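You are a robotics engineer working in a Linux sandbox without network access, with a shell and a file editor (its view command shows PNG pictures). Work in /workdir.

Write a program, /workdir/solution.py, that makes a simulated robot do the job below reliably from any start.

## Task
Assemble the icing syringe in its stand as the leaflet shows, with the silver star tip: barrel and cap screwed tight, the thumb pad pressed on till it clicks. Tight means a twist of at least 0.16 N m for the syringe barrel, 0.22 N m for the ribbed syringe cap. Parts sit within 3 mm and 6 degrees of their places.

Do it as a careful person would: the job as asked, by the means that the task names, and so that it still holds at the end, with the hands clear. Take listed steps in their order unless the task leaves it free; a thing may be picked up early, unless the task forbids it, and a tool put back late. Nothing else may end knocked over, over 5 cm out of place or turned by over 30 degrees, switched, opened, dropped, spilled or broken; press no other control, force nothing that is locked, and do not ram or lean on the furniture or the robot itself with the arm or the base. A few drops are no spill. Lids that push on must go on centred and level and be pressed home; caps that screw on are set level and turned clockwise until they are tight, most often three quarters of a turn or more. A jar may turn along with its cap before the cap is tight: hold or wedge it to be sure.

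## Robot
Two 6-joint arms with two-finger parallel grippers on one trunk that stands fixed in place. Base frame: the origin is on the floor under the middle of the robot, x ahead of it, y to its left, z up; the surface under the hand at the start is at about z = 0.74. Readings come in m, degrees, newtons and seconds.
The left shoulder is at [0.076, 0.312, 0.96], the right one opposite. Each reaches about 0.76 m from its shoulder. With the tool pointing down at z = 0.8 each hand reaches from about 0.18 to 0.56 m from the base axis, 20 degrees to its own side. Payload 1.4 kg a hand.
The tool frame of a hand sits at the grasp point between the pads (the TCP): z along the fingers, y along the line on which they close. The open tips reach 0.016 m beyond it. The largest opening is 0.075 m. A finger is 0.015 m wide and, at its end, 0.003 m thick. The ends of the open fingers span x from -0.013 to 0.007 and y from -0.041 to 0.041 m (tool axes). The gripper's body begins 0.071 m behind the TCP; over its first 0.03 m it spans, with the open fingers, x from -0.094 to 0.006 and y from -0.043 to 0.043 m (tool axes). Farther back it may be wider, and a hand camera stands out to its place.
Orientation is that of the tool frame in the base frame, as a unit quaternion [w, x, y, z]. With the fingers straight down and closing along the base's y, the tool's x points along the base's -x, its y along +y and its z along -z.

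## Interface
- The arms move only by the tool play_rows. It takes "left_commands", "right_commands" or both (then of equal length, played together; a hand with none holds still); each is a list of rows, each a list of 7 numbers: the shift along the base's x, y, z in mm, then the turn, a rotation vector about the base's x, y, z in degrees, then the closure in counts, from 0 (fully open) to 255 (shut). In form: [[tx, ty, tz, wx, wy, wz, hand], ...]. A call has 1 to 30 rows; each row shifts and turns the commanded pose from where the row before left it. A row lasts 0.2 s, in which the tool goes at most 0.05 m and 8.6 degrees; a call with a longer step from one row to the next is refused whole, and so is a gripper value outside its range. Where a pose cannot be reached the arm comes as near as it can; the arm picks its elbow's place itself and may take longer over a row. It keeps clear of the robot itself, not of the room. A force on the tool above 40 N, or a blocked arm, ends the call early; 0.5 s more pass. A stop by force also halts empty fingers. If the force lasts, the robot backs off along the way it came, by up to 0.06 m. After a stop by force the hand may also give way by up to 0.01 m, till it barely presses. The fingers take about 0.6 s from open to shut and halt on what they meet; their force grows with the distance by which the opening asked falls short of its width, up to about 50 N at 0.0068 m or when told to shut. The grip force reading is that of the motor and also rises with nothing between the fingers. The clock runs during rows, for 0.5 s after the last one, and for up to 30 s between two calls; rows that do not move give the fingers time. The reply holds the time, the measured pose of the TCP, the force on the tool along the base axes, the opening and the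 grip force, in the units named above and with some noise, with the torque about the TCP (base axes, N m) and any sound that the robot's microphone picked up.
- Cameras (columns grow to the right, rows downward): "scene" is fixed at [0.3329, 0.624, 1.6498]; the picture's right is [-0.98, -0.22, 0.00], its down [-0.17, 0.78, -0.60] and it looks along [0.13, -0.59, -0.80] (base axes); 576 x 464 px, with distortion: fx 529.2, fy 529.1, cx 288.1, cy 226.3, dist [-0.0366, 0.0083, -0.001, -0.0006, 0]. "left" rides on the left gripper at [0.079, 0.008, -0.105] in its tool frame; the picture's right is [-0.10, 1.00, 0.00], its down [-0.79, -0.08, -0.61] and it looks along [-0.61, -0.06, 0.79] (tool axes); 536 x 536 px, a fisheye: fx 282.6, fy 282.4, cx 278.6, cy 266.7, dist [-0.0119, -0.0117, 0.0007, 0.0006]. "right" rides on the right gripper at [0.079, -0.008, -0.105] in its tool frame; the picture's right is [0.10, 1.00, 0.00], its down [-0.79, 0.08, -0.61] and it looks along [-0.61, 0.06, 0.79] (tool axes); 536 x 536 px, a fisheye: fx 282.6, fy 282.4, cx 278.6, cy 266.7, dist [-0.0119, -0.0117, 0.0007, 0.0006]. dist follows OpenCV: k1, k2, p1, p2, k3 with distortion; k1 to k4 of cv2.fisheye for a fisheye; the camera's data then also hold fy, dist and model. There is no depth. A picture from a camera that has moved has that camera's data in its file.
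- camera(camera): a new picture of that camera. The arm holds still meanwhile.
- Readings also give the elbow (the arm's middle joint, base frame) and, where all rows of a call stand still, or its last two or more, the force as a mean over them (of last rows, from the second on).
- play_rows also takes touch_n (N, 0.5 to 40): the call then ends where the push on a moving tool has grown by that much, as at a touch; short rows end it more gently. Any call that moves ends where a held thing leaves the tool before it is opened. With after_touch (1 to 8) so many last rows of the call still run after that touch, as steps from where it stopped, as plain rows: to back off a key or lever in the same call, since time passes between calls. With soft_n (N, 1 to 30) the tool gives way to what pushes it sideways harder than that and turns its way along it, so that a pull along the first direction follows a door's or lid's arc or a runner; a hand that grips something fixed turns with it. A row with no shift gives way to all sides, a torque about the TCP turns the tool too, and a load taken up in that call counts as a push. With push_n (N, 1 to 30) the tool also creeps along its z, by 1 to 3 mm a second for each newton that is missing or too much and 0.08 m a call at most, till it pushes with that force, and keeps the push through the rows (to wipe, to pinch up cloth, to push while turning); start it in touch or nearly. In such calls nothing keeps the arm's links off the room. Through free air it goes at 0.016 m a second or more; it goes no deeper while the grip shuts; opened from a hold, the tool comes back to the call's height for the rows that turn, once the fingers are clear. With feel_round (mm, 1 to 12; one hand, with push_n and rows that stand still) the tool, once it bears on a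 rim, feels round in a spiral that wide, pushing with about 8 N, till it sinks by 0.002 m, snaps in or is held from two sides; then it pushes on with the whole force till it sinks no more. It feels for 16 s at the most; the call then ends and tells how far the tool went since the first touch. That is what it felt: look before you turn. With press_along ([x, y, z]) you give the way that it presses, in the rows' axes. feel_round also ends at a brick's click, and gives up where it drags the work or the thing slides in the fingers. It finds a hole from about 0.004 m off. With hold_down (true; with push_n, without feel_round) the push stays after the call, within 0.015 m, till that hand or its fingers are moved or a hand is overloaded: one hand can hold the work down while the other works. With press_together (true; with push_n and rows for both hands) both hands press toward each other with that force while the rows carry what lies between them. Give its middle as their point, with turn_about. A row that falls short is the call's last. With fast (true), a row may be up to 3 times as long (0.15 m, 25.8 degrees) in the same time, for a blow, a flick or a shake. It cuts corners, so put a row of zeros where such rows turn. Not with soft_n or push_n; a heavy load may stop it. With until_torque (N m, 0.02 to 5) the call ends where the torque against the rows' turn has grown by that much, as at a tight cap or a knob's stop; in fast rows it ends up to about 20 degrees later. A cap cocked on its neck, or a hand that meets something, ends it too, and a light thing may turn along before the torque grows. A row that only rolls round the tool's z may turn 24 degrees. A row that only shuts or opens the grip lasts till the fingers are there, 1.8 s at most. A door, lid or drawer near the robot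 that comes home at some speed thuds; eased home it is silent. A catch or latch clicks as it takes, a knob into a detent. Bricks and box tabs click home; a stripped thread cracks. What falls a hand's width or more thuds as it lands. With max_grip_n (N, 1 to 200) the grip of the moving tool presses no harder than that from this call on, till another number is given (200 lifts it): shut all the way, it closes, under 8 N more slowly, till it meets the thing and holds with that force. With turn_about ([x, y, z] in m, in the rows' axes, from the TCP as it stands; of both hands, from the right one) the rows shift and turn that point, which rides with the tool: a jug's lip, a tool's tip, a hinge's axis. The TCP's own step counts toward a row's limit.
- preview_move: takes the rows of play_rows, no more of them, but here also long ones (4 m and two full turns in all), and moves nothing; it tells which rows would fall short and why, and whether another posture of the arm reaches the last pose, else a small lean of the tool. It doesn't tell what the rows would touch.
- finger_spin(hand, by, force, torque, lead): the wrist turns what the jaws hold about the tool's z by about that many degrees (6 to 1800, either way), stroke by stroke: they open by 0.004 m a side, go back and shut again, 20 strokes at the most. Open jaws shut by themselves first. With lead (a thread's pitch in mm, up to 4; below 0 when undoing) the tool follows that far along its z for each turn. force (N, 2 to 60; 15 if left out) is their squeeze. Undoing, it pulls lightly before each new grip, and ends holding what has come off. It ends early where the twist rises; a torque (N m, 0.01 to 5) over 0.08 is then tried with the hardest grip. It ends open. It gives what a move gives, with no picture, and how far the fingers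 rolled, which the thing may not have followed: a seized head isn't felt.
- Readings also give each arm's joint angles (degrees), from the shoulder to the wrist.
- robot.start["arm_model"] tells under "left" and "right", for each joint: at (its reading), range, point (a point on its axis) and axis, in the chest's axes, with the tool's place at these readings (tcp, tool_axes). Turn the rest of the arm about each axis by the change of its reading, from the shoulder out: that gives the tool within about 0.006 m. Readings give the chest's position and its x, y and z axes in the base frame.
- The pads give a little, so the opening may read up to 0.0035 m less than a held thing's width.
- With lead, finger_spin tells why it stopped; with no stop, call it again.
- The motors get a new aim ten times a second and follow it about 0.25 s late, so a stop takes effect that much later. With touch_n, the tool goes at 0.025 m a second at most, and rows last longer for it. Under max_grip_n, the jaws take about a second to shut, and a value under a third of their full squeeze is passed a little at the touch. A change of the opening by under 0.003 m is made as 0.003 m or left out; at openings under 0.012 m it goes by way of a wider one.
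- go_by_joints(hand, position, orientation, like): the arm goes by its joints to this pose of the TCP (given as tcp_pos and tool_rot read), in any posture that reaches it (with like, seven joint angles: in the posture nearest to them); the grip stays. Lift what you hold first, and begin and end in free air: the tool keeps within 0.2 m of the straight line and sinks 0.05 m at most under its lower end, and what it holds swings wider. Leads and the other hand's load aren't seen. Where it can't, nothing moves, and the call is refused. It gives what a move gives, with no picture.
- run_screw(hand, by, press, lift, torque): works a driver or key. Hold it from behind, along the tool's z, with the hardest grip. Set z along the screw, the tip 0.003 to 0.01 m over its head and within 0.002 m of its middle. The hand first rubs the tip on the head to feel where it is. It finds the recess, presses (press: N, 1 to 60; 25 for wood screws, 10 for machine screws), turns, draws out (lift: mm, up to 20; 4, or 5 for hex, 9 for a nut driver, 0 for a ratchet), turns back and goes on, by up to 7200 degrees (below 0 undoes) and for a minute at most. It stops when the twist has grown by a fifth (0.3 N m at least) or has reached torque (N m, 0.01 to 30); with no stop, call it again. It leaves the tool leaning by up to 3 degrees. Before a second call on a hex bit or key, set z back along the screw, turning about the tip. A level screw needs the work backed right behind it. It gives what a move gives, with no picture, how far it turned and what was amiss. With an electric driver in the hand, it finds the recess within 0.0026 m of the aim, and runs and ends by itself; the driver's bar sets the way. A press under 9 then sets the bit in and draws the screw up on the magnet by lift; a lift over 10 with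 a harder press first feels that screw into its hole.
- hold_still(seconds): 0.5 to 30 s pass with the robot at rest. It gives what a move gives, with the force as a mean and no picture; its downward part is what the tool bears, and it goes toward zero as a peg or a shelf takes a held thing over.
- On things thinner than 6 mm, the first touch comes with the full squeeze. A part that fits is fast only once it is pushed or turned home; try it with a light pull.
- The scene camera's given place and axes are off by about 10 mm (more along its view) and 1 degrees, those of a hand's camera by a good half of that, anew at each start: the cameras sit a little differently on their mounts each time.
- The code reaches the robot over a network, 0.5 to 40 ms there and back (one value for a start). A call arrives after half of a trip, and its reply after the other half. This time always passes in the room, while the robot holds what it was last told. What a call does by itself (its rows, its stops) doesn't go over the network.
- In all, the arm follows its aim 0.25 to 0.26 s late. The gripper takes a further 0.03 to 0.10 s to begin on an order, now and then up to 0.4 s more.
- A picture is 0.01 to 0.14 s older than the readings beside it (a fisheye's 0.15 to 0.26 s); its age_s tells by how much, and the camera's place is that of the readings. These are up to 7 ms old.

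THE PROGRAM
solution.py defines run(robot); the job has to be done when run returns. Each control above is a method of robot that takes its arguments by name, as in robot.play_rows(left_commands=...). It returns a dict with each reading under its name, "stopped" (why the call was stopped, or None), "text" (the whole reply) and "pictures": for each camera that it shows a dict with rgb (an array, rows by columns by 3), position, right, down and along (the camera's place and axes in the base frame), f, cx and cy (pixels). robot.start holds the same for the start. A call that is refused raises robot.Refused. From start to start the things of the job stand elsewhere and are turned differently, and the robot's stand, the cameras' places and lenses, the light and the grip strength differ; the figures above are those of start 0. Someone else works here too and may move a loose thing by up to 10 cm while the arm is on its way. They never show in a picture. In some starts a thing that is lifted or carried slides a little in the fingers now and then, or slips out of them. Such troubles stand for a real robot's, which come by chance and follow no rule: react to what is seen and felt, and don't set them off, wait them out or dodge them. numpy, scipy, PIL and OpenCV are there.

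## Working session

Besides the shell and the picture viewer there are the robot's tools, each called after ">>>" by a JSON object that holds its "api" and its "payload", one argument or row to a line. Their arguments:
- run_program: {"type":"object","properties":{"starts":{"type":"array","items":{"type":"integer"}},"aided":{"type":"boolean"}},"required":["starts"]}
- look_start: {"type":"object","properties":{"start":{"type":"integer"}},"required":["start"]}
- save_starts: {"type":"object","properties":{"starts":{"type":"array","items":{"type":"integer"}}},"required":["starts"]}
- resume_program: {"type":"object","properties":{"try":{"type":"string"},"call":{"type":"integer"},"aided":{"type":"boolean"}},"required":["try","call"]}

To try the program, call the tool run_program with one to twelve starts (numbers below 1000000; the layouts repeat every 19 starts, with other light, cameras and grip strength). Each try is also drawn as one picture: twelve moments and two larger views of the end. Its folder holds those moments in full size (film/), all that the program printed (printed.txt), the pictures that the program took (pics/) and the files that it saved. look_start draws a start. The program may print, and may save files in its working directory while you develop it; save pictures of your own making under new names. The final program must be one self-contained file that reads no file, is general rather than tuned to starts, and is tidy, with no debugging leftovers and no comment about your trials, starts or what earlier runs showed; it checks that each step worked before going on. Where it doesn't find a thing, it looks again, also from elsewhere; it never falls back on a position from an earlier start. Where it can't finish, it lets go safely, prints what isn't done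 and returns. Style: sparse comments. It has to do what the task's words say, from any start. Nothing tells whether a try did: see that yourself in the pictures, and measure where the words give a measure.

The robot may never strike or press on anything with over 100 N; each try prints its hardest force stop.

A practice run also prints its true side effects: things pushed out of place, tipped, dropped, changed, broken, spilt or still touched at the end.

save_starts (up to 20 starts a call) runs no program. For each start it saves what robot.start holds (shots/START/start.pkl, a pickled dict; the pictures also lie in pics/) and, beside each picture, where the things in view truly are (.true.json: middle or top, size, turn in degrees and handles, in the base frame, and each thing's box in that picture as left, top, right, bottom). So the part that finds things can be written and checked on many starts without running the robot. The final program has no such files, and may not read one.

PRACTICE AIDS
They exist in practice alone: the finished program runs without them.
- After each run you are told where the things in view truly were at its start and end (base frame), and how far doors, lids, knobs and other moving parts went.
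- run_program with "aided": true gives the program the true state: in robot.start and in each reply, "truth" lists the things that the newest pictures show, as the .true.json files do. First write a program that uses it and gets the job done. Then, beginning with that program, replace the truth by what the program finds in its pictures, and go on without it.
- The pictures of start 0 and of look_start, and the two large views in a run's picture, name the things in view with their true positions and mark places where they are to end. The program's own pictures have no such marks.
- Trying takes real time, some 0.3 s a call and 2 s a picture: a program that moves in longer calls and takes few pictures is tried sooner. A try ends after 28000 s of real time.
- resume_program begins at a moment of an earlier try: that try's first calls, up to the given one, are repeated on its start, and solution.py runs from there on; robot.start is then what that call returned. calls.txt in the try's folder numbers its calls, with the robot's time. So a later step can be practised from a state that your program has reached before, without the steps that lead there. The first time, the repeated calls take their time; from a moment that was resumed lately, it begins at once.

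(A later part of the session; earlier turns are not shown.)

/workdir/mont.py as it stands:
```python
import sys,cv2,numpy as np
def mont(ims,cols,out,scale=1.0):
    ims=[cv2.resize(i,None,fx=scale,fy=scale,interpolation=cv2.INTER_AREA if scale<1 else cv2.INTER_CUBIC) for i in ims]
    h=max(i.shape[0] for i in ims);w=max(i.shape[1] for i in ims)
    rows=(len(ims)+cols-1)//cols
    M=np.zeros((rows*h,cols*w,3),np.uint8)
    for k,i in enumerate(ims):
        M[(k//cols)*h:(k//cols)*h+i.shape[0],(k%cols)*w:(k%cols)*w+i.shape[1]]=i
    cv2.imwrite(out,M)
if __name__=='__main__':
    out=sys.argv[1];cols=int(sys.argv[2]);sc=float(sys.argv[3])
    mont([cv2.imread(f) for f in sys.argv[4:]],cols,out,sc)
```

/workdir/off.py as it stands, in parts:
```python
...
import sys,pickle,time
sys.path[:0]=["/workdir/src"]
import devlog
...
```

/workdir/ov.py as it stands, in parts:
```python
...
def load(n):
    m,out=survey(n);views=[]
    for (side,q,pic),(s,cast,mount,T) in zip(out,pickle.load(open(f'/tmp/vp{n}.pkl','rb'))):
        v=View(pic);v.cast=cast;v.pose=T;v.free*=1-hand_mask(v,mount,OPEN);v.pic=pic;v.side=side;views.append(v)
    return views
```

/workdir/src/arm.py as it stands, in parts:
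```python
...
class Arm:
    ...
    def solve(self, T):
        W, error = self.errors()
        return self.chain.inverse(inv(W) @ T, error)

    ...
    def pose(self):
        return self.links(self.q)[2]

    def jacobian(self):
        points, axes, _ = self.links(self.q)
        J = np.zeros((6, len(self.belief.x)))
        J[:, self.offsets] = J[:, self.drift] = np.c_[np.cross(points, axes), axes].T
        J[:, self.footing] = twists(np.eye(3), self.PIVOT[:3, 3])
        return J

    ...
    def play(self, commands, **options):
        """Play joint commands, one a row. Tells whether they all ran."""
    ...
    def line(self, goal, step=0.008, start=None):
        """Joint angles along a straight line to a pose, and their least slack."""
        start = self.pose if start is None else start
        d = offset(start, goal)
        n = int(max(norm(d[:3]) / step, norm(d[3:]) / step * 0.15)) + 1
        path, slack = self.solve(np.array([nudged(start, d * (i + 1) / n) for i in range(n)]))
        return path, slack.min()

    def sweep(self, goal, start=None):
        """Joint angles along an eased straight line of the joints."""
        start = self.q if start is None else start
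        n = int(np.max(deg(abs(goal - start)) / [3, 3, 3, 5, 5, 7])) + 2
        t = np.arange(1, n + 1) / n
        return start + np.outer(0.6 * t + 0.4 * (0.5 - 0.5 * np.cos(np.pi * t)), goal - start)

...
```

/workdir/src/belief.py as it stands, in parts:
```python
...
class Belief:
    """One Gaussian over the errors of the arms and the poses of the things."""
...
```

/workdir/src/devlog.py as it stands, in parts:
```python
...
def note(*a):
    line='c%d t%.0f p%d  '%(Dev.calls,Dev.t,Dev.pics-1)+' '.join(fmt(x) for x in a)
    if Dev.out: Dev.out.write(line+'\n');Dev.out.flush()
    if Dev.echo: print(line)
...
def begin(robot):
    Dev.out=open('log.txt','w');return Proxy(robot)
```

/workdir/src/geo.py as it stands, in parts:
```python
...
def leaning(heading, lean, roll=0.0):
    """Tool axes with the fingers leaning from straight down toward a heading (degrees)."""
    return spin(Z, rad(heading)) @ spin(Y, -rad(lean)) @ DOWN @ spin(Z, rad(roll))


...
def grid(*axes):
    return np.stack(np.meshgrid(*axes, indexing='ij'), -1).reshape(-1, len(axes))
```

View /workdir/runs/014_start1/film.png

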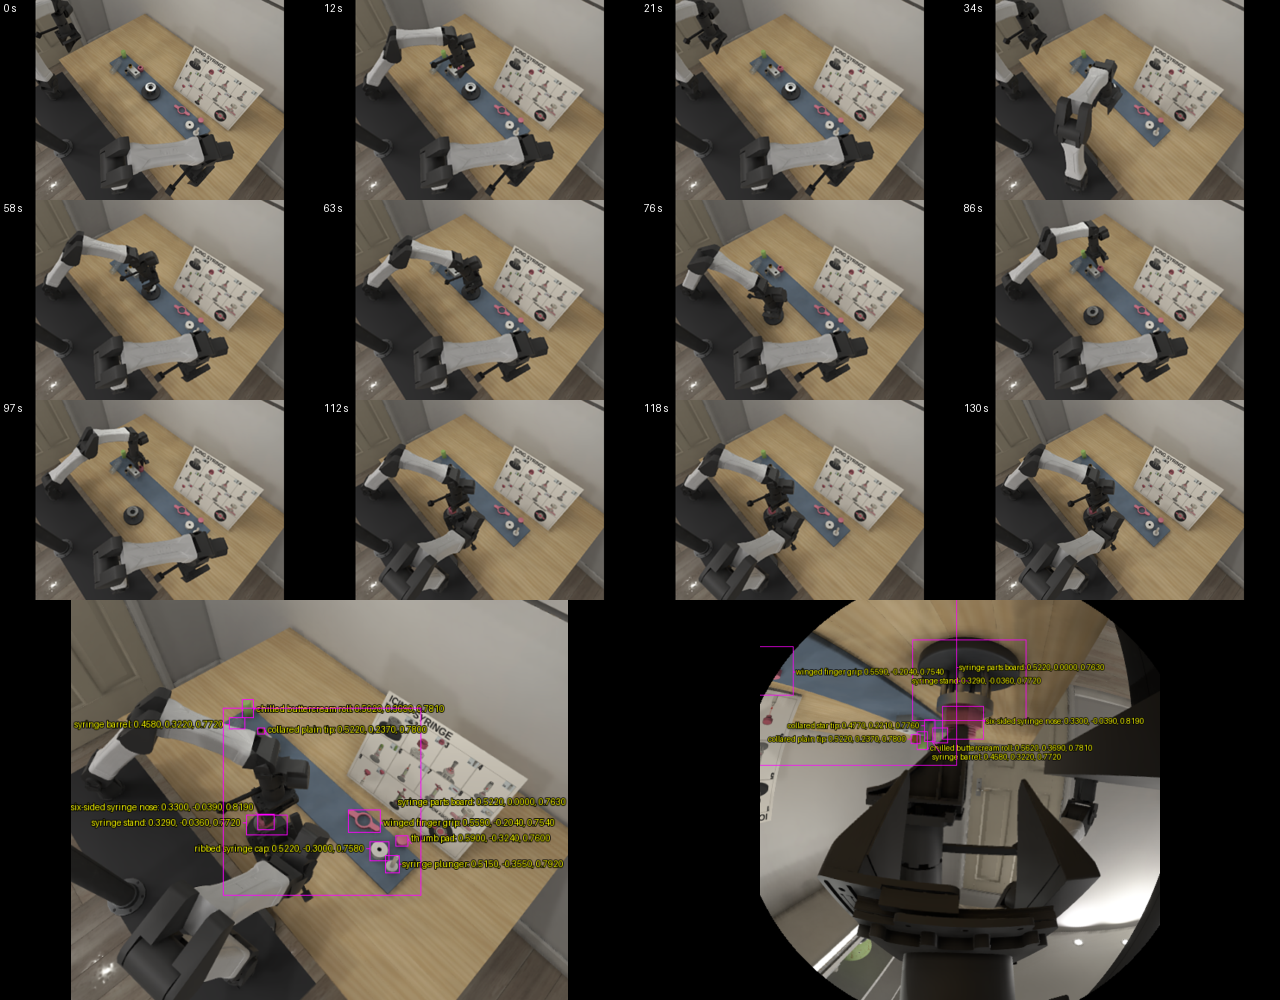

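```bash
cd /workdir && cat runs/014_start1/log.txt | cut -c1-220; cat ovm.py; cat shots/1/pics/*scene.true.json | head -c 2500
```

```text
c38 t0 p16  pick nose left 2.672 beta 0 [0.     0.     0.0389]
c41 t87 p16        follow l 21 miss [0.07, 0.6, -0.18, 0.08, 0.39, 0.66] way [1, 1, -1, 1, 1, 1] F [-7.2, 0.5, -0.6]
c42 t87 p17     see l tab0.95/37 boa0.91/90 blo0.83/152 nos0.80/265 tip0.73/153 bar0.80/118 rol0.79/58
c43 t88 p17        follow l 4 miss [-0.5, 0.05, 0.33, -1.51, -0.22, 0.05] way [-1, -1, 1, -1, 1, 0] F [8.4, 0.5, -1.3]
c44 t88 p18     see l tab0.41/35 boa0.76/77 blo0.76/127 nos0.69/277 tip0.76/171 bar0.72/85 rol0.48/35
c45 t90 p18        follow l 4 miss [0.11, 0.11, 0.24, -0.88, -0.08, 0.49] way [1, 1, 1, -1, 1, -1] F [0.9, 0.3, 2.0]
c46 t90 p19     see l tab0.99/34 boa0.81/73 blo0.91/123 nos0.69/277 tip0.75/178 bar0.80/68 rol0.57/5
c46 t90 p19  at grasp [3.5 -1.3 -1.0 | -0.4 -0.8 0.5]
c47 t91 p19        follow l 1 miss [-0.01, -0.06, -0.68, 0.15, -0.0, 0.02] way [0, 0, -1, 1, 1, -1] F [-2.6, -0.2, -0.1]
c48 t92 p19        follow l 1 miss [-0.05, -0.02, 0.52, -0.43, -0.09, 0.5] way [0, 0, 1, 0, 0, 1] F [5.9, -1.3, -0.1]
c49 t93 p19        follow l 1 miss [-0.03, -0.01, 0.39, -0.08, -0.14, 0.31] way [0, 0, -1, 0, 1, -1] F [-3.8, -0.3, -1.0]
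c50 t94 p19        follow l 1 miss [-0.08, -0.01, 0.4, -0.17, 0.35, 0.06] way [0, 0, -1, 1, 1, -1] F [-3.1, 0.5, -1.8]
c51 t95 p19        follow l 1 miss [0.0, 0.0, 0.17, -0.15, -0.75, -0.08] way [1, 0, -1, 0, -1, -1] F [-3.0, -0.3, -0.4]
c51 t95 p19  settled [-0.2 -2.2 -0.3 | -0.7 -0.1 -0.2]
c52 t97 p19  gap 0.0317 0.0334 25.2
c53 t98 p19        follow l 4 miss [-0.09, -0.79, 0.97, -0.8, 0.1, 0.03] way [0, -1, -1, 1, 0, 0] F [2.9, -0.8, -1.6]
c54 t98 p20     see l tab0.58/36 boa0.63/87 blo0.63/155 nos0.73/210 tip0.70/159 bar0.81/155 rol0.75/31
c54 t98 p20  in hand [-2.6 0.2 0.1 | -0.3 -0.1 -0.3] gap 0.0317
c54 t98 p20  place True 0.4251
c55 t105 p20        follow l 24 miss [-0.08, 0.43, 0.27, -0.33, -0.96, 1.02] way [-1, 1, 1, -1, -1, 1] F [0.1, -0.3, 0.9]
c56 t105 p21     see l tab0.88/68 boa0.73/211 blo0.83/113 sta0.67/390 nos0.71/210 tip0.43/65 plu0.62/56 cap0.79/48
c56 t105 p21  own [-1.9 0.6 21.5 | 0.4 1.0 0.7]  nose true [-1. -2. 94.] yaw -238 tilt 0, believed [-1.6  0.4 92. ]
c56 t105 p21  watch 75 60 0 0.01 0.13 1.866
c57 t110 p21        follow r 18 miss [0.16, -0.79, -0.3, 1.03, -0.65, -0.17] way [1, -1, 1, -1, 1, 1] F [3.1, -1.1, -0.5]
c58 t110 p22     see r tab0.88/128 boa0.75/212 blo0.70/99 lea0.31/54 sta0.64/614 nos0.66/148 tip0.49/61 bar0.08/56 rol0.58/33
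c58 t110 p22  both [-1.8 0.6 21.8 | 0.3 0.8 0.8]  nose true [-2. -2. 93.] yaw -238 tilt 0, believed [-1.5  0.4 92.3]
c59 t112 p22        follow l 3 miss [0.08, -0.01, 0.23, -0.38, -0.22, -0.32] way [-1, 0, 1, -1, 1, -1] F [3.2, -2.1, 1.0]
c60 t112 p23     see l tab0.85/53 boa0.63/191 blo0.82/109 sta0.70/392 nos0.70/210 tip0.41/48 plu0.43/45 cap0.85/36
c60 t112 p23  own [-0.1 -1.2 10.0 | -0.4 0.3 -0.1]  nose true [ 0. -2. 82.] yaw -239 tilt 1, believed [ 0.  -1.2 80.5]
c61 t112 p24     see r tab0.29/128 boa0.13/208 blo0.16/99 lea0.05/58 sta0.21/541 nos0.49/143 tip0.26/60 bar0.09/46 rol0.25/31
c61 t112 p24  both [-0.1 -1.3 9.8 | -0.4 0.3 -0.2]  nose true [ 0. -2. 82.] yaw -239 tilt 1, believed [ 0.  -1.3 80.2]
c62 t113 p24        follow l 1 miss [0.09, -0.02, 0.17, -0.08, 0.04, 0.1] way [0, 0, 1, 0, 1, 0] F [1.1, -0.7, -0.1]
c63 t114 p24        follow l 1 miss [0.06, 0.15, -0.04, 0.04, 0.06, -0.06] way [0, -1, 0, 0, -1, -1] F [3.0, -3.6, -0.7]
c64 t115 p24        follow l 1 miss [0.08, 0.03, 0.71, -0.6, -0.04, -0.07] way [0, 0, 0, 0, -1, 1] F [4.1, -3.6, 0.6]
c65 t116 p24        follow l 1 miss [0.07, -0.24, 0.65, -0.45, 0.12, 0.01] way [0, -1, 0, 0, -1, 0] F [3.2, -4.9, -0.9]
c66 t117 p24        follow l 1 miss [0.03, 0.14, 0.01, 0.02, -0.13, -0.0] way [0, -1, 0, 0, -1, 0] F [4.2, -4.8, -0.8]
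c66 t117 p24  settled [-0.6 0.3 10.4 | -1.0 0.4 0.1]
c67 t117 p25     see l tab0.72/55 boa0.54/190 blo0.76/110 sta0.63/390 nos0.69/210 tip0.39/49 plu0.25/54 cap0.52/45
c67 t117 p25  own [-1.5 -0.9 10.0 | -1.0 0.2 -0.2]  nose true [-2. -2. 81.] yaw -239 tilt 1, believed [-1.4 -0.7 80.5]
c68 t117 p26     see r tab0.60/128 boa0.25/213 blo0.18/99 lea0.14/58 sta0.61/544 nos0.74/144 tip0.19/60 bar0.06/55 rol0.23/32
c68 t117 p26  both [-1.5 -0.9 10.3 | -1.1 0.1 -0.2]  nose true [-2. -2. 81.] yaw -239 tilt 1, believed [-1.4 -0.7 80.7]
c69 t118 p26        follow l 1 miss [-0.04, 0.09, 0.27, -0.03, -0.14, -0.18] way [0, 0, 0, 0, 1, 1] F [0.0, 0.1, -0.2]
c70 t119 p26        follow l 1 miss [-0.2, -0.04, -0.99, -0.08, 0.11, -0.0] way [0, 0, -1, 0, 1, 0] F [-0.9, 1.5, -1.7]
c71 t120 p26        follow l 1 miss [-0.06, 0.0, 0.05, -0.08, -0.02, 0.22] way [0, 0, 1, 0, 1, 1] F [2.2, -1.7, 0.9]
c72 t121 p26        follow l 1 miss [-0.02, -0.06, 0.18, 0.01, 0.13, 0.17] way [0, 0, 0, 0, 1, -1] F [1.7, -0.1, -0.4]
c73 t122 p26        follow l 1 miss [0.03, -0.04, 0.08, -0.07, -0.08, 0.0] way [0, -1, 0, 0, 0, 0] F [4.4, -3.6, -0.4]
c73 t122 p26  settled [0.1 0.1 10.8 | -0.5 -1.0 0.1]
c74 t122 p27     see l tab0.69/50 boa0.49/205 blo0.79/114 sta0.65/397 nos0.69/210 tip0.37/57 plu0.50/48 cap0.60/49
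c74 t122 p27  own [0.6 1.0 10.6 | -0.5 -0.8 0.3]  nose true [ 0.  0. 82.] yaw -239 tilt 1, believed [ 0.5  1.1 81.1]
c75 t122 p28     see r tab0.91/129 boa0.66/210 blo0.65/99 lea0.15/56 sta0.64/554 nos0.52/143 tip0.43/60 bar0.07/52 rol0.57/32
c75 t122 p28  both [0.6 1.1 10.7 | -0.6 -0.9 0.3]  nose true [ 0.  0. 82.] yaw -239 tilt 1, believed [ 0.5  1.1 81.2]
c76 t124 p28        follow l 1 miss [0.08, 0.05, 0.11, 0.04, 0.12, -0.0] way [0, 0, 0, 0, -1, 0] F [1.2, -3.0, -0.4]
c77 t124 p28        follow l 1 miss [0.02, 0.02, 0.16, 0.0, 0.24, -0.14] way [0, 0, -1, 0, -1, -1] F [-1.1, 2.6, -1.2]
c78 t126 p28        follow l 1 miss [0.12, 0.01, 0.15, -0.05, -0.2, 0.0] way [0, 0, -1, 0, -1, 0] F [-1.7, 2.2, -1.8]
c79 t126 p28        follow l 1 miss [0.08, -0.02, 0.04, 0.06, 0.09, -0.2] way [0, 0, 0, 0, 0, 1] F [0.1, -0.7, -1.0]
c80 t127 p28        follow l 1 miss [-0.02, 0.01, -0.74, -0.04, 0.19, -0.04] way [0, 0, -1, 0, -1, -1] F [-2.9, 2.4, -1.5]
c80 t127 p28  settled [3.4 -2.9 14.1 | -1.7 -0.8 -0.0]
c80 t127 p28  === checkpoint over
c81 t130 p28        follow l 10 miss [-0.04, -1.27, -0.02, 0.37, -0.15, -0.03] way [-1, 1, 1, -1, 1, 1] F [2.3, -0.7, 8.6]
c81 t130 p28  pushed [0.5 -2.0 5.4 | -0.8 -0.5 -0.1]
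c82 t130 p29     see l tab0.92/49 boa0.73/189 blo0.82/112 sta0.57/394 nos0.68/192 tip0.62/35 plu0.46/47 cap0.49/35
c83 t130 p30     see r tab0.94/126 boa0.66/202 blo0.71/99 lea0.20/56 sta0.64/502 nos0.23/109 tip0.46/60 bar0.05/38 rol0.62/31
c83 t130 p30  both [1.8 -2.6 5.4 | -0.9 -0.7 -0.1]  nose true [ 1. -3. 79.] yaw -239 tilt 2, believed [ 1.7 -2.5 75.9]
import sys,cv2,glob
from mont import mont
r=glob.glob('/workdir/runs/%s*'%sys.argv[1])[0]
ims=[]
for a in sys.argv[2:]:
    im=cv2.imread(r+'/ov/%03d.jpg'%int(a))[260:1000,130:940];cv2.putText(im,a,(10,40),0,1.2,(0,255,255),2);ims.append(im)
c=2 if len(ims) in(2,4) else 3 if len(ims)<=9 else 4
mont(ims,min(c,len(ims)),'/workdir/v/a.png',{2:.9,3:.7,4:.55}[c])
{"time_s": 0.0, "things": [{"name": "syringe stand", "centre": [0.507, 0.015, 0.782], "size": [0.12, 0.12, 0.064], "yaw": -179.0, "tilt": 0, "foot_top_z": [0.75, 0.814], "box": [245, 191, 290, 233]}, {"name": "six-sided syringe nose", "centre": [0.573, 0.199, 0.765], "size": [0.04, 0.046, 0.03], "yaw": 12.0, "tilt": 0, "foot_top_z": [0.75, 0.78], "box": [236, 152, 251, 169]}, {"name": "collared star tip", "centre": [0.477, 0.221, 0.776], "size": [0.024, 0.024, 0.053], "yaw": 9.0, "tilt": 0, "foot_top_z": [0.75, 0.803], "box": [206, 161, 215, 177]}, {"name": "chilled buttercream roll", "centre": [0.562, 0.369, 0.781], "size": [0.032, 0.032, 0.062], "yaw": -111.0, "tilt": 0, "foot_top_z": [0.75, 0.812], "box": [198, 115, 211, 136]}, {"name": "syringe plunger", "centre": [0.515, -0.355, 0.792], "size": [0.033, 0.033, 0.084], "yaw": 176.0, "tilt": 0, "foot_top_z": [0.75, 0.834], "box": [364, 296, 380, 316]}, {"name": "winged finger grip", "centre": [0.559, -0.204, 0.754], "size": [0.106, 0.051, 0.009], "yaw": -79.0, "tilt": 0, "foot_top_z": [0.75, 0.759], "box": [321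, 243, 358, 269]}, {"name": "syringe barrel", "centre": [0.46, 0.32, 0.772], "size": [0.044, 0.044, 0.112], "yaw": 109.0, "tilt": 90, "foot_top_z": [0.75, 0.794], "box": [170, 136, 202, 173]}, {"name": "ribbed syringe cap", "centre": [0.522, -0.3, 0.758], "size": [0.049, 0.049, 0.017], "yaw": -90.0, "tilt": 0, "foot_top_z": [0.75, 0.767], "box": [346, 280, 368, 302]}, {"name": "thumb pad", "centre": [0.59, -0.324, 0.76], "size": [0.032, 0.032, 0.02], "yaw": -45.0, "tilt": 0, "foot_top_z": [0.75, 0.77], "box": [376, 273, 390, 285]}, {"name": "collared plain tip", "centre": [0.522, 0.237, 0.781], "size": [0.024, 0.024, 0.053], "yaw": -90.0, "tilt": 0, "foot_top_z": [0.754, 0.807], "box": [215, 148, 224, 159]}]}
```

```bash
cd /workdir && sed -n 60,70p runs/014_start1/calls.txt | cut -c1-400; ls runs/014_start1; python -c "
import pickle
s=pickle.load(open('shots/1/start.pkl','rb'));print(s['text'][:1500])"
```

```text
60 111.6 s camera
61 111.9 s camera
62 113.1 s play_rows
63 114.0 s play_rows
64 115.0 s play_rows
65 115.9 s play_rows
66 116.8 s play_rows
67 116.8 s camera
68 117.2 s camera
69 118.4 s play_rows
70 119.3 s play_rows
calls.txt
ck_over.pkl
film
film.png
log.txt
ov
pics
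printed.txt
solution.py
t: 0.0
left_tcp_pos: [0.2581, 0.4722, 0.9722]
left_tool_rot: [-0.009, -0.008, 1.0, 0.002]
left_force: [1.3, 0.0, 0.8]
left_wrist_torque: [0.0, -0.01, -0.03]
left_finger_gap: 0.075
left_grasp_force: 0.0
left_joint angles: [-35.1, 6.2, 0.0, 100.0, 74.5, 90.8, -34.3]
left_elbow: [0.1, 0.3281, 1.222]
right_tcp_pos: [0.2668, -0.4564, 0.9728]
right_tool_rot: [-0.009, 0.007, 1.0, 0.001]
right_force: [0.0, -1.0, 0.0]
right_wrist_torque: [0.0, 0.01, -0.02]
right_finger_gap: 0.075
right_grasp_force: 0.0
right_joint angles: [-31.8, 6.0, 0.0, 100.1, 74.8, 90.4, -31.0]
right_elbow: [0.1, -0.3251, 1.2228]
chest position: [0.0, -0.0, 0.9601]
chest axes: [[1.0, -0.0004, 0.0], [0.0004, 1.0, 0.0], [0.0, 0.0, 1.0]]
```

```bash
cd /workdir && cat > solution.py <<'E'
import sys,os
os.environ['OMP_NUM_THREADS']=os.environ['OPENBLAS_NUM_THREADS']='1'
sys.path[:0]=['/workdir/src']
from devlog import *
from work import *
def run(robot):
    robot=begin(robot)
    arm=Arm(robot,'left',Belief())
    rec=[]
    def do(tag,cmds):
        q0=arm.q;arm.play(cmds);r=arm.reply
        rec.append((tag,np.reshape(cmds,(-1,6)),q0,arm.q,np.r_[r['left_force'],r['left_wrist_torque']],r['t'],r['left_joint angles']))
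    rng=np.random.default_rng(1)
    L=rad([.4,1.35,1.05,.9,.75,.7])
    for p,head,lean in (((.33,-.04,.93),-50,0),((.36,.25,.86),-10,25)):
        g,s=arm.solve(pose(leaning(head,lean),p))
        do('go',arm.sweep(g))
        # one joint at a time, out and back with run-up, others idle
        for rep in range(3):
            for j in range(6):
                for s in(1,-1):
                    c=arm.q.copy();c[j]+=s*(L[j]+rad(.6))
                    do('one%d'%j,[c,c])
                    do('rest',[arm.q])
        # repeatability of an approach
        for d in (rad([.6,1.5,-1,-1.5,1.5,1.5]),rad([-.6,1.5,1,1.5,-1.5,-1.5])):
            for n in(2,5):
                for rep in range(5):
                    back=g-d-np.sign(d)*L
                    do('back',[back,back])
                    do('appr%d'%n,[g-d*(1-(i+1)/n)+np.sign(d)*L for i in range(n)]+[g+np.sign(d)*L])
        # dither
        for rep in range(6):
            d=rng.choice([-1,1],6)*rad([1,2,2,2,2,2])
            do('back',[g+d,g+d])
            do('dither',[g+L*a*s for a,s in zip(np.repeat(np.linspace(1.5,.6,7),2),np.tile([1,1,-1,-1],4))]+[g])
        pickle.dump(rec,open('rec.pkl','wb'))
E
```

```text
(no output)
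```

>>> {"api": "run_program", "payload": {
  "starts": [1]
}}

```text
start 1: the program ran to its end; ended at 296 s after 251 calls; force stops 0; side effects: syringe barrel on the floor; picture: runs/015_start1/film.png
truly, at the start (base frame, m): syringe stand middle [0.507, 0.015, 0.782], turned -179.0 degrees; six-sided syringe nose middle [0.573, 0.199, 0.765], turned 12.0 degrees; collared star tip middle [0.477, 0.221, 0.776], turned 9.0 degrees; chilled buttercream roll middle [0.562, 0.369, 0.781], turned -111.0 degrees; syringe plunger middle [0.515, -0.355, 0.792], turned 176.0 degrees; winged finger grip middle [0.559, -0.204, 0.754], turned -79.0 degrees; syringe barrel middle [0.46, 0.32, 0.772], turned 109.0 degrees; ribbed syringe cap middle [0.522, -0.3, 0.758], turned -90.0 degrees; thumb pad middle [0.59, -0.324, 0.76], turned -45.0 degrees; collared plain tip middle [0.522, 0.237, 0.781], turned -90.0 degrees
truly, at the end (base frame, m): syringe stand middle [0.507, 0.015, 0.782], turned -179.0 degrees; six-sided syringe nose middle [0.573, 0.199, 0.765], turned 12.0 degrees; collared star tip middle [0.477, 0.221, 0.776], turned 9.0 degrees; chilled buttercream roll middle [0.562, 0.369, 0.781], turned -111.0 degrees; syringe plunger middle [0.515, -0.355, 0.792], turned 176.0 degrees; winged finger grip middle [0.559, -0.204, 0.754], turned -79.0 degrees; syringe barrel middle [0.326, 0.799, 0.022], turned -14.0 degrees; ribbed syringe cap middle [0.522, -0.3, 0.758], turned -90.0 degrees; thumb pad middle [0.59, -0.324, 0.76], turned -45.0 degrees; collared plain tip middle [0.522, 0.237, 0.78], turned -90.0 degrees; syringe parts board middle [0.522, 0.0, 0.763], turned -90.0 degrees
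```

View /workdir/runs/015_start1/film.png

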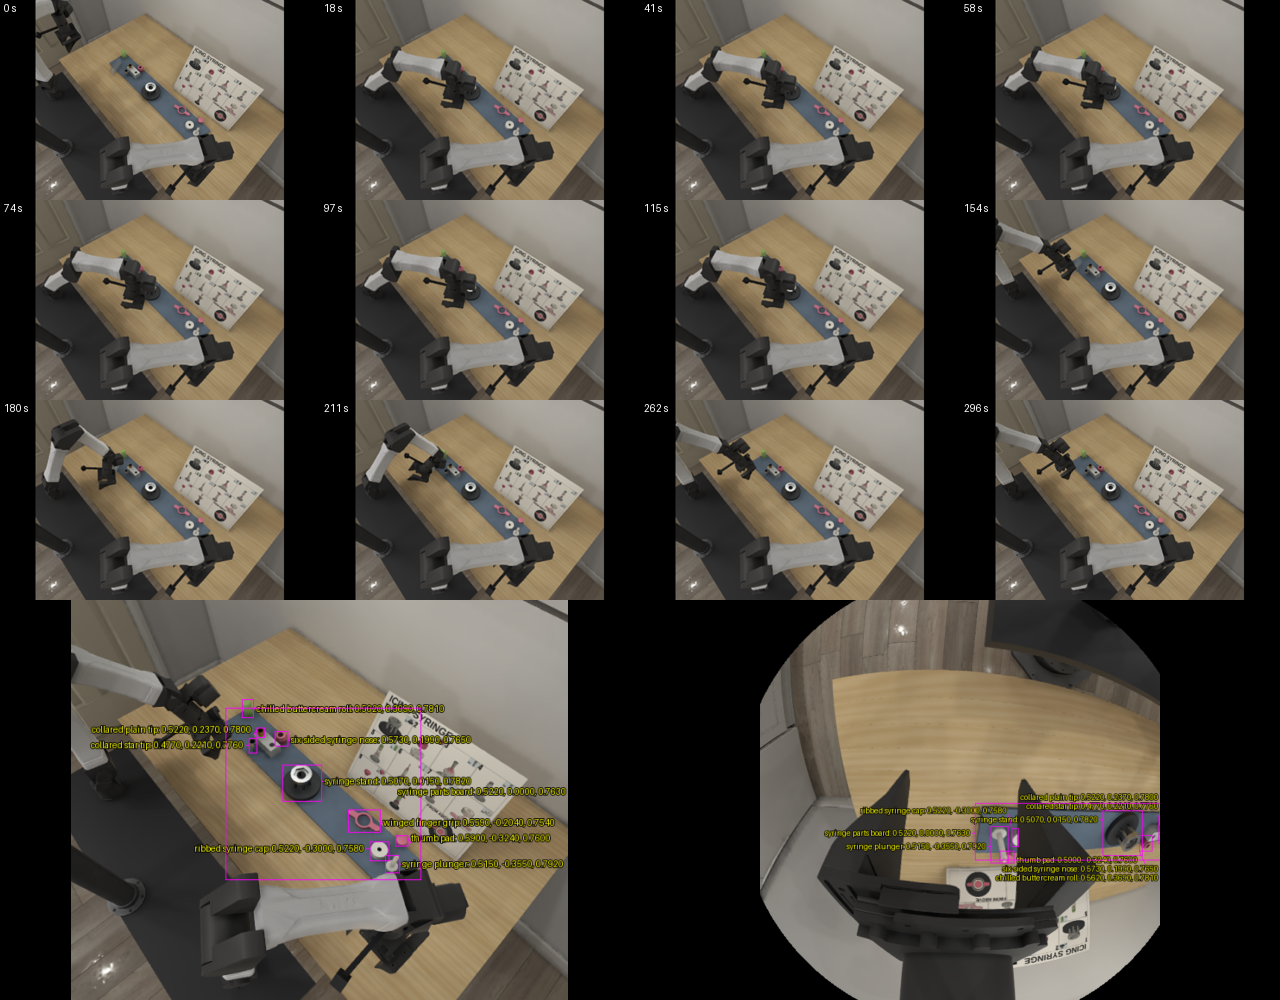

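```bash
cd /workdir && cat runs/015_start1/log.txt | head; python - <<'E'
import pickle,numpy as np
np.set_printoptions(precision=2,suppress=True,linewidth=200)
rec=pickle.load(open('runs/015_start1/rec.pkl','rb'))
D=np.degrees
for tag,c,q0,q,w,t,_ in rec[:125]:
    if tag=='back': continue
    if tag.startswith(('one','rest')):
        m=D(q-q0);j=int(tag[3]) if tag[:3]=='one' else -1
        o=m.copy()
        if j>=0:o[j]=0
        if j>=0 or abs(o).max()>.1: print(tag,'trail %.2f'%D(c[-1]-q)[j] if j>=0 else '',m if abs(o).max()>.1 else '%.2f'%m[j])
    else: print(tag,D(c[-1]-q))
E
```

```text
c74 t67 p-1     TEXT play_rows None left hand out of reach, approached as far as the arm can: row 1 (row 1: joint 4 at its end (1 is at the shoulder); short by 0.009 m and 2.0 degrees)
c76 t69 p-1     TEXT play_rows None left hand out of reach, approached as far as the arm can: row 1 (row 1: joint 4 at its end (1 is at the shoulder); short by 0.024 m and 4.0 degrees)
c78 t70 p-1     TEXT play_rows None left hand out of reach, approached as far as the arm can: row 1 (row 1: joint 4 at its end (1 is at the shoulder); short by 0.012 m and 2.0 degrees)
c80 t72 p-1     TEXT play_rows None left hand out of reach, approached as far as the arm can: row 1 (row 1: joint 4 at its end (1 is at the shoulder); short by 0.011 m and 2.0 degrees)
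c82 t74 p-1     TEXT play_rows None left hand out of reach, approached as far as the arm can: row 1 (row 1: joint 4 at its end (1 is at the shoulder); short by 0.012 m and 2.0 degrees)
c84 t76 p-1     TEXT play_rows None left hand out of reach, approached as far as the arm can: row 1 (row 1: joint 4 at its end (1 is at the shoulder); short by 0.012 m and 2.0 degrees)
c86 t78 p-1     TEXT play_rows None left hand out of reach, approached as far as the arm can: row 1 (row 1: joint 4 at its end (1 is at the shoulder); short by 0.012 m and 2.0 degrees)
c88 t81 p-1     TEXT play_rows None left hand out of reach, approached as far as the arm can: row 1 (row 1: joint 4 at its end (1 is at the shoulder); short by 0.007 m and 1.0 degrees)
c90 t84 p-1     TEXT play_rows None left hand out of reach, approached as far as the arm can: row 1 (row 1: joint 4 at its end (1 is at the shoulder); short by 0.022 m and 4.0 degrees)
c92 t86 p-1     TEXT play_rows None left hand out of reach, approached as far as the arm can: row 1 (row 1: joint 4 at its end (1 is at the shoulder); short by 0.01 m and 2.0 degrees)
go [-0.26  2.41 -2.46  0.93  0.78  1.11]
one0 trail 0.39 [ 0.61 -0.05 -0.    0.06 -0.03  0.11]
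one0 trail -0.34 -0.66
rest  [ 0.08 -0.    0.41 -0.09 -0.01  0.  ]
one1 trail 1.89 [ 0.02  0.06  0.81 -0.15  0.01 -0.  ]
one1 trail -1.04 [ 0.15 -0.91  0.84 -0.14 -0.02  0.01]
rest  [ 0.02  0.01  0.88 -0.13  0.01 -0.  ]
one2 trail -0.68 [-0.07 -0.01  2.33 -0.15  0.01 -0.  ]
one2 trail -0.82 -0.83
one3 trail 1.02 [ 0.02  0.01  0.19  0.48  0.01 -0.1 ]
rest  [-0.01  0.01  0.   -0.01 -0.    0.1 ]
one3 trail -0.46 -1.04
rest  [-0.09  0.01 -0.01  0.08  0.1  -0.  ]
one4 trail 1.13 0.22
rest  [-0.03 -0.01 -0.01 -0.   -0.11  0.  ]
one4 trail -0.85 -0.50
one5 trail 0.61 0.69
one5 trail -1.10 -0.20
one0 trail 0.38 0.62
one0 trail -0.34 -0.66
one1 trail 1.84 [ 0.01  0.11  0.13 -0.08  0.   -0.  ]
one1 trail -1.85 [ 0.03 -0.1  -0.12  0.15 -0.03  0.01]
rest  [-0.05  0.05  0.11 -0.02  0.02 -0.01]
one2 trail 0.86 0.79
rest  [ 0.03  0.    0.12  0.12  0.01 -0.  ]
one2 trail 0.36 -2.01
rest  [ 0.01 -0.02 -0.67  0.45  0.   -0.  ]
one3 trail 1.34 [ 0.02 -0.    0.97  0.16  0.01 -0.  ]
one3 trail -0.67 -0.83
rest  [ 0.03  0.01  0.21 -0.19 -0.03  0.01]
one4 trail 1.14 [ 0.11 -0.    0.07  0.07  0.21 -0.  ]
rest  [-0.01 -0.    0.    0.   -0.1   0.  ]
one4 trail -0.66 [-0.07  0.03 -0.06  0.13 -0.69 -0.  ]
one5 trail 0.40 0.90
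one5 trail -1.20 -0.10
one0 trail 0.40 0.60
one0 trail -0.46 -0.54
one1 trail 1.19 0.76
rest  [ 0.02 -0.08  0.62 -0.19  0.01  0.1 ]
one1 trail -1.14 [ 0.03 -0.81  0.55 -0.08 -0.09 -0.1 ]
one2 trail 0.44 1.21
one2 trail -0.62 [-0.01  0.02 -1.03  0.05 -0.    0.1 ]
one3 trail 0.58 [ 0.04 -0.    0.01  0.92 -0.08 -0.1 ]
rest  [ 0.   -0.01  0.01 -0.08  0.1  -0.  ]
one3 trail -0.37 [-0.07 -0.01 -0.03 -1.13 -0.03  0.11]
one4 trail 1.03 0.32
one4 trail -1.05 -0.30
rest  [ 0.07 -0.   -0.07  0.14 -0.07 -0.11]
one5 trail 0.50 0.80
one5 trail -1.20 -0.10
appr2 [ 0.47  2.54 -0.72  0.12  1.24  0.91]
appr2 [ 0.46  2.53 -1.9  -0.04  0.64  1.21]
appr2 [ 0.45  3.14 -2.25 -0.08  1.13  1.61]
appr2 [ 0.47  4.18 -2.26 -0.13  1.74  1.91]
appr2 [ 0.8   3.96 -2.27 -0.03  1.55  1.9 ]
appr5 [ 0.53  3.89 -1.81 -0.02  1.66  1.8 ]
appr5 [ 0.55  4.19 -3.42  1.06  1.53  1.41]
appr5 [ 0.62  2.91 -0.19 -0.52  1.26  1.5 ]
appr5 [ 0.55  2.82 -2.89 -0.31  0.93  0.71]
appr5 [ 0.52  3.39 -2.79 -0.3   1.46  1.4 ]
appr2 [-0.31  5.38 -3.68  1.84  0.25  0.1 ]
appr2 [-0.28  5.34 -3.23  2.01  0.26  0.2 ]
appr2 [-0.24  4.74 -2.2   1.65  0.37  0.3 ]
appr2 [-0.23  4.78 -3.31  2.08  0.24  0.21]
appr2 [-0.13  4.78 -2.7   1.8   0.24  0.11]
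appr5 [-0.01  4.8  -3.31  1.57  0.15  0.  ]
appr5 [-0.19  4.82 -3.9   1.77  0.26  0.1 ]
appr5 [-0.2   5.23 -2.99  1.87  0.45 -0.1 ]
appr5 [-0.01  5.05 -3.09  1.75  0.25 -0.1 ]
appr5 [-0.1   4.83 -2.9   1.45  0.25  0.  ]
dither [ 0.48 -0.81 -3.92  0.59  0.89  0.81]
dither [ 0.16 -0.34 -2.85  0.77  0.89  1.01]
dither [ 0.14  0.19 -4.34  1.06  0.72  1.  ]
dither [ 0.27  0.38 -3.54  0.87  0.79  1.01]
dither [ 0.41 -0.42 -5.04  1.48  0.91  1.  ]
dither [ 0.   -0.46 -2.79  0.84  0.9   1.1 ]
```

```bash
cd /workdir && ls runs/015_start1/film && python - <<'E'
import cv2,glob
from mont import mont
fs=sorted(glob.glob('runs/015_start1/film/*'))
ims=[]
for f in fs[:12]:
    im=cv2.imread(f)[40:260,60:300].copy();cv2.putText(im,f[-14:-4],(2,14),0,.5,(0,255,255),1);ims.append(im)
mont(ims,4,'v/a.png',1.3)
E
cat > solution.py <<'E'
import sys,os
os.environ['OMP_NUM_THREADS']=os.environ['OPENBLAS_NUM_THREADS']='1'
sys.path[:0]=['/workdir/src']
from devlog import *
from work import *
def run(robot):
    robot=begin(robot)
    arm=Arm(robot,'right',Belief())
    rec=[]
    def do(tag,cmds):
        q0=arm.q;arm.play(cmds);r=arm.reply
        rec.append((tag,np.reshape(cmds,(-1,6)),q0,arm.q,np.r_[r['right_force'],r['right_wrist_torque']],r['t'],r['right_joint angles']))
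    g,s=arm.solve(pose(leaning(10,15),(.36,-.25,.92)));note(deg(g),s)
    do('go',arm.sweep(g))
    ramp=np.r_[np.arange(0,5,.2),np.arange(5,-5,-.2),np.arange(-5,5,.2),np.arange(5,0,-.2)]
    for a in ramp:
        do('ramp3',[g+rad([0,0,a,0,0,0])])
    for a in ramp:
        do('rampall',[g+rad([a/2,a,0,a,a,a])])
    pickle.dump(rec,open('rec.pkl','wb'))
E
```

```text
00_0s.png
01_18s.png
02_41s.png
03_58s.png
04_74s.png
05_97s.png
06_115s.png
07_154s.png
08_180s.png
09_211s.png
10_262s.png
11_296s.png
```

>>> {"api": "run_program", "payload": {
  "starts": [1]
}}

```text
start 1: the program ran to its end; ended at 223 s after 301 calls; force stops 0; side effects: none; picture: runs/016_start1/film.png
truly, at the start (base frame, m): syringe stand middle [0.507, 0.015, 0.782], turned -179.0 degrees; six-sided syringe nose middle [0.573, 0.199, 0.765], turned 12.0 degrees; collared star tip middle [0.477, 0.221, 0.776], turned 9.0 degrees; chilled buttercream roll middle [0.562, 0.369, 0.781], turned -111.0 degrees; syringe plunger middle [0.515, -0.355, 0.792], turned 176.0 degrees; winged finger grip middle [0.559, -0.204, 0.754], turned -79.0 degrees; syringe barrel middle [0.46, 0.32, 0.772], turned 109.0 degrees; ribbed syringe cap middle [0.522, -0.3, 0.758], turned -90.0 degrees; thumb pad middle [0.59, -0.324, 0.76], turned -45.0 degrees; collared plain tip middle [0.522, 0.237, 0.781], turned -90.0 degrees
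truly, at the end (base frame, m): syringe stand middle [0.507, 0.015, 0.782], turned -179.0 degrees; six-sided syringe nose middle [0.573, 0.199, 0.765], turned 12.0 degrees; collared star tip middle [0.477, 0.221, 0.776], turned 9.0 degrees; chilled buttercream roll middle [0.562, 0.369, 0.781], turned -111.0 degrees; syringe plunger middle [0.515, -0.355, 0.792], turned 176.0 degrees; winged finger grip middle [0.559, -0.204, 0.754], turned -79.0 degrees; syringe barrel middle [0.46, 0.32, 0.772], turned 109.0 degrees; ribbed syringe cap middle [0.522, -0.3, 0.758], turned -90.0 degrees; thumb pad middle [0.59, -0.324, 0.76], turned -45.0 degrees; syringe parts board middle [0.522, 0.0, 0.763], turned -90.0 degrees; syringe leaflet middle [0.749, -0.253, 0.873], turned -86.0 degrees; collared plain tip middle [0.522, 0.237, 0.781], turned -90.0 degrees
```

View /workdir/v/a.png

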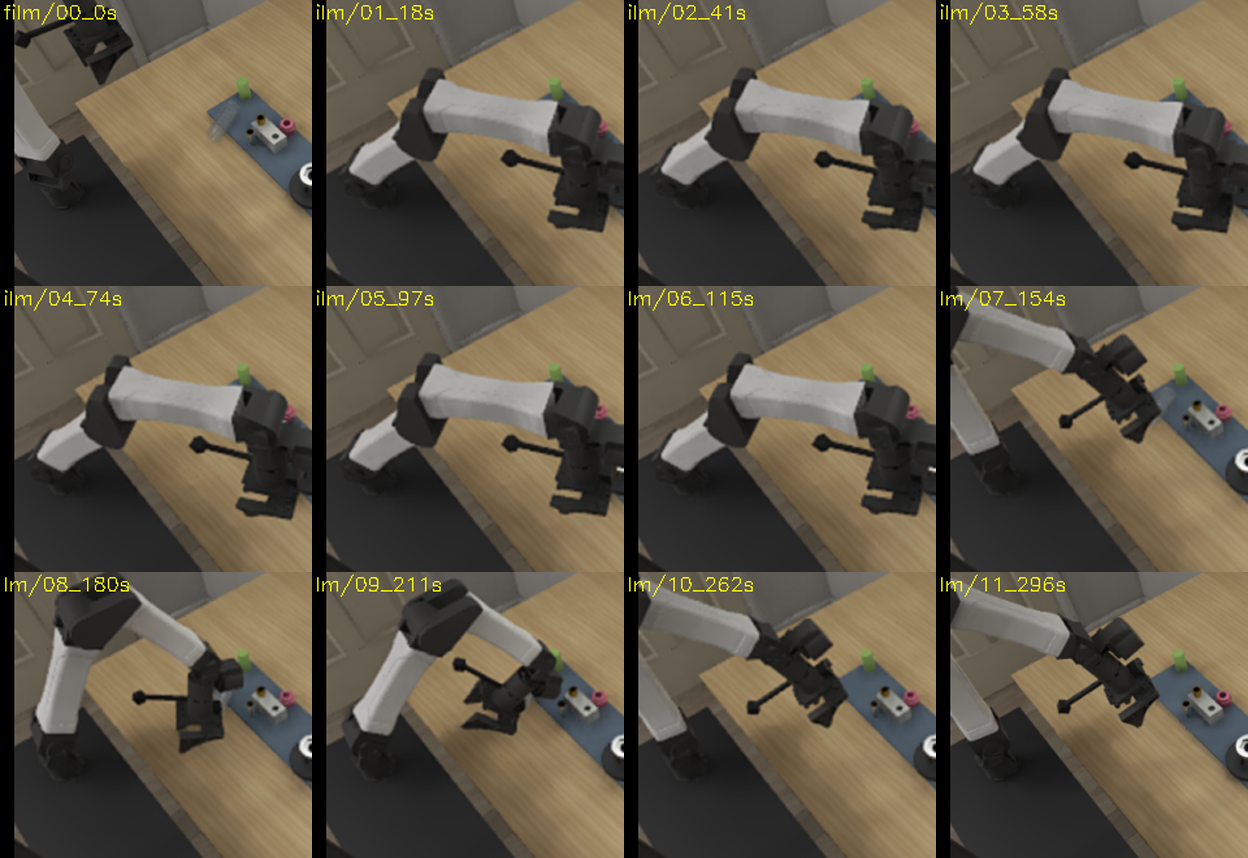

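```bash
cd /workdir && cat runs/016_start1/log.txt | head -5; python - <<'E'
import pickle,numpy as np
import matplotlib; matplotlib.use('Agg'); import matplotlib.pyplot as plt
rec=pickle.load(open('runs/016_start1/rec.pkl','rb'))
D=np.degrees
f,a=plt.subplots(2,4,figsize=(16,8));a=a.ravel()
c=D(np.array([r[1][-1] for r in rec if r[0]=='ramp3']));q=D(np.array([r[3] for r in rec if r[0]=='ramp3']))
a[0].plot(q[:,2],(c-q)[:,2],'.-');a[0].set_title('J3 trail vs q');a[1].plot(q-q[0],'.-');a[1].legend('123456')
c=D(np.array([r[1][-1] for r in rec if r[0]=='rampall']));q=D(np.array([r[3] for r in rec if r[0]=='rampall']))
for j in range(6):
    a[2+j].plot(q[:,j] if j!=2 else np.arange(len(q)),(c-q)[:,j],'.-');a[2+j].set_title('J%d'%(j+1));a[2+j].grid()
plt.tight_layout();plt.savefig('v/a.png',dpi=75)
E
```

```text
c0 t0 p-1  [9461.4 4212.7 23258.9 | -2433.6 8.0 29.8] 40.47Traceback (most recent call last):
  File "<stdin>", line 2, in <module>
ModuleNotFoundError: No module named 'matplotlib'
```

```bash
cd /workdir && cat > pl.py <<'E'
"tiny plotter: plot([(title,[(x,y),...]),...],cols)"
import cv2,numpy as np
C=[(200,60,0),(0,120,255),(0,160,0),(0,0,220),(160,0,160),(90,90,90),(150,150,0)]
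def plot(panels,cols,w=400,h=300,path='/workdir/v/a.png',line=True):
    rows=-(-len(panels)//cols);im=np.full((rows*h,cols*w,3),255,np.uint8)
    for k,(title,ser) in enumerate(panels):
        x0,y0=k%cols*w,k//cols*h
        X=np.concatenate([np.ravel(s[0]) for s in ser]);Y=np.concatenate([np.ravel(s[1]) for s in ser])
        lo=np.array([X.min(),Y.min()]);sp=np.maximum(np.array([X.max(),Y.max()])-lo,1e-6)
        f=lambda x,y:(int(x0+40+(x-lo[0])/sp[0]*(w-50)),int(y0+h-22-(y-lo[1])/sp[1]*(h-44)))
        for d in(0,1):
            st=10**np.floor(np.log10(sp[d]/3));st*=[1,2,5,10][np.searchsorted([2.4,5,11],sp[d]/st/3)]
            for t in np.arange(np.ceil(lo[d]/st),(lo[d]+sp[d])/st)*st:
                a,b=(f(t,lo[1]),f(t,lo[1]+sp[1])) if d==0 else (f(lo[0],t),f(lo[0]+sp[0],t))
                cv2.line(im,a,b,(225,225,225));cv2.putText(im,'%.4g'%t,(a[0]-10,a[1]+14) if d==0 else (x0+2,a[1]+4),0,.38,(0,0,0))
        for i,(x,y) in enumerate(ser):
            P=[f(a,b) for a,b in zip(x,y)]
            if line: cv2.polylines(im,[np.int32(P)],False,C[i%7],1,cv2.LINE_AA)
            for p in P: cv2.circle(im,p,2,C[i%7],-1)
        cv2.putText(im,title,(x0+45,y0+14),0,.5,(0,0,0))
    cv2.imwrite(path,im)
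E
python - <<'E'
import pickle,numpy as np
from pl import plot
rec=pickle.load(open('runs/016_start1/rec.pkl','rb'))
D=np.degrees
c=D(np.array([r[1][-1] for r in rec if r[0]=='ramp3']));q=D(np.array([r[3] for r in rec if r[0]=='ramp3']))
P=[('J3 trail vs q',[(q[:,2],(c-q)[:,2])]),('all',[(np.arange(len(q)),(q-q[0])[:,j]) for j in range(6)])]
c=D(np.array([r[1][-1] for r in rec if r[0]=='rampall']));q=D(np.array([r[3] for r in rec if r[0]=='rampall']))
for j in range(6): P.append(('J%d'%(j+1),[(q[:,j] if j!=2 else np.arange(len(q)),(c-q)[:,j])]))
plot(P,4,380,330)
E
```

```text
(no output)
```

View /workdir/v/a.png

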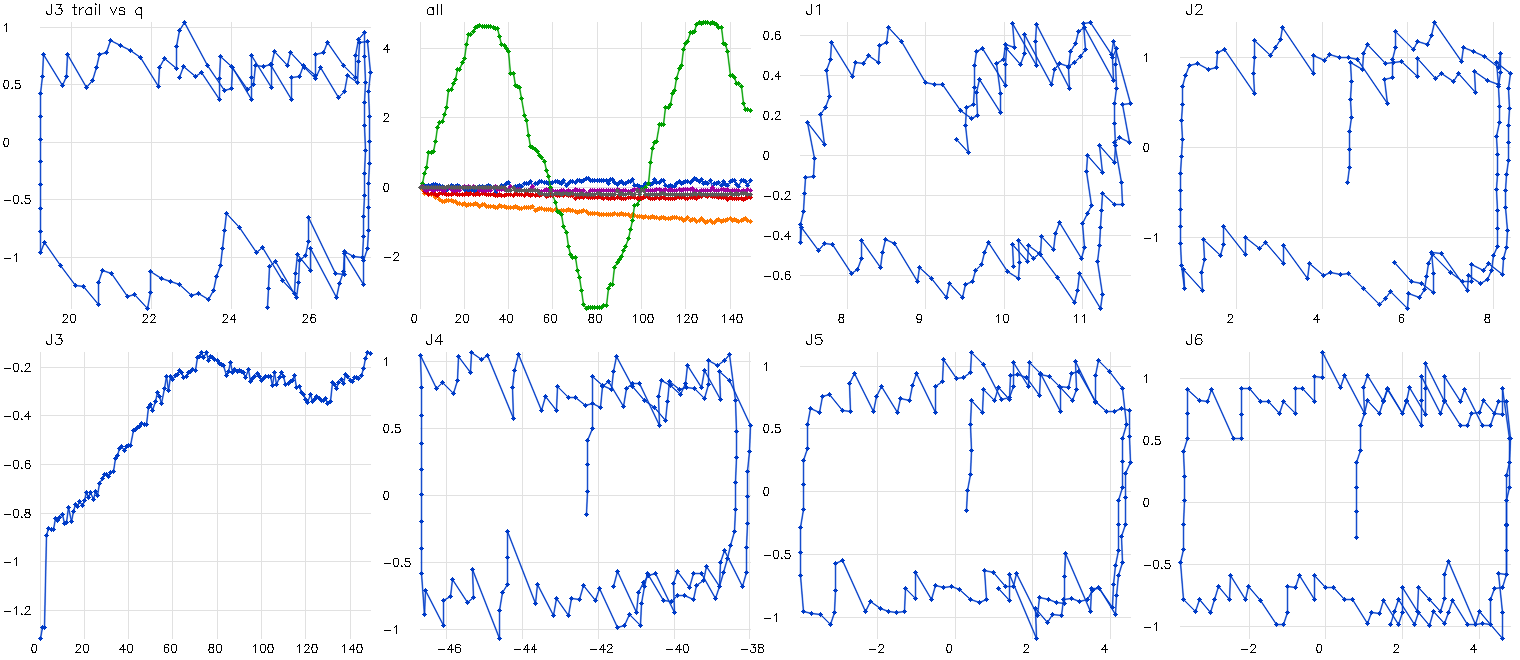

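```bash
cd /workdir && cat > solution.py <<'E'
import sys,os
os.environ['OMP_NUM_THREADS']=os.environ['OPENBLAS_NUM_THREADS']='1'
sys.path[:0]=['/workdir/src']
from devlog import *
from work import *
def run(robot):
    robot=begin(robot)
    B=Belief()
    for side,sg in(('left',1),('right',-1)):
      arm=Arm(robot,side,B);home=arm.q
      def do(tag,cmds):
        arm.play(cmds);r=arm.reply
        w=np.r_[r[side+'_force'],r[side+'_wrist_torque']]
        note(side[0],tag,'q-g',np.round(deg(arm.q-g),2).tolist(),'cmd-q',np.round(deg(np.reshape(cmds,(-1,6))[-1]-arm.q),2).tolist(),'tau',np.round(deg(-arm.chain.jacobian(arm.q).T@w/arm.STIFFNESS),2).tolist())
      for p,head,lean in (((.33,-.04*sg,.9),-50*sg,0),((.33,-.04*sg,.9),-50*sg,20)):
        g,s=arm.solve(pose(leaning(head,lean),p));note(deg(g).tolist(),s)
        do('go',arm.sweep(g))
        for i in range(3): do('hold',[g])
        c=g.copy()
        for j,a in((1,1),(1,0),(1,-1),(1,0),(2,.5),(2,1),(2,0),(3,.5),(3,0)):
            c[j]=g[j]+rad(a);do('set%d %g'%(j+1,a),[c]);do('hold',[c])
      do('home',arm.sweep(home))
E
```

```text
(no output)
```

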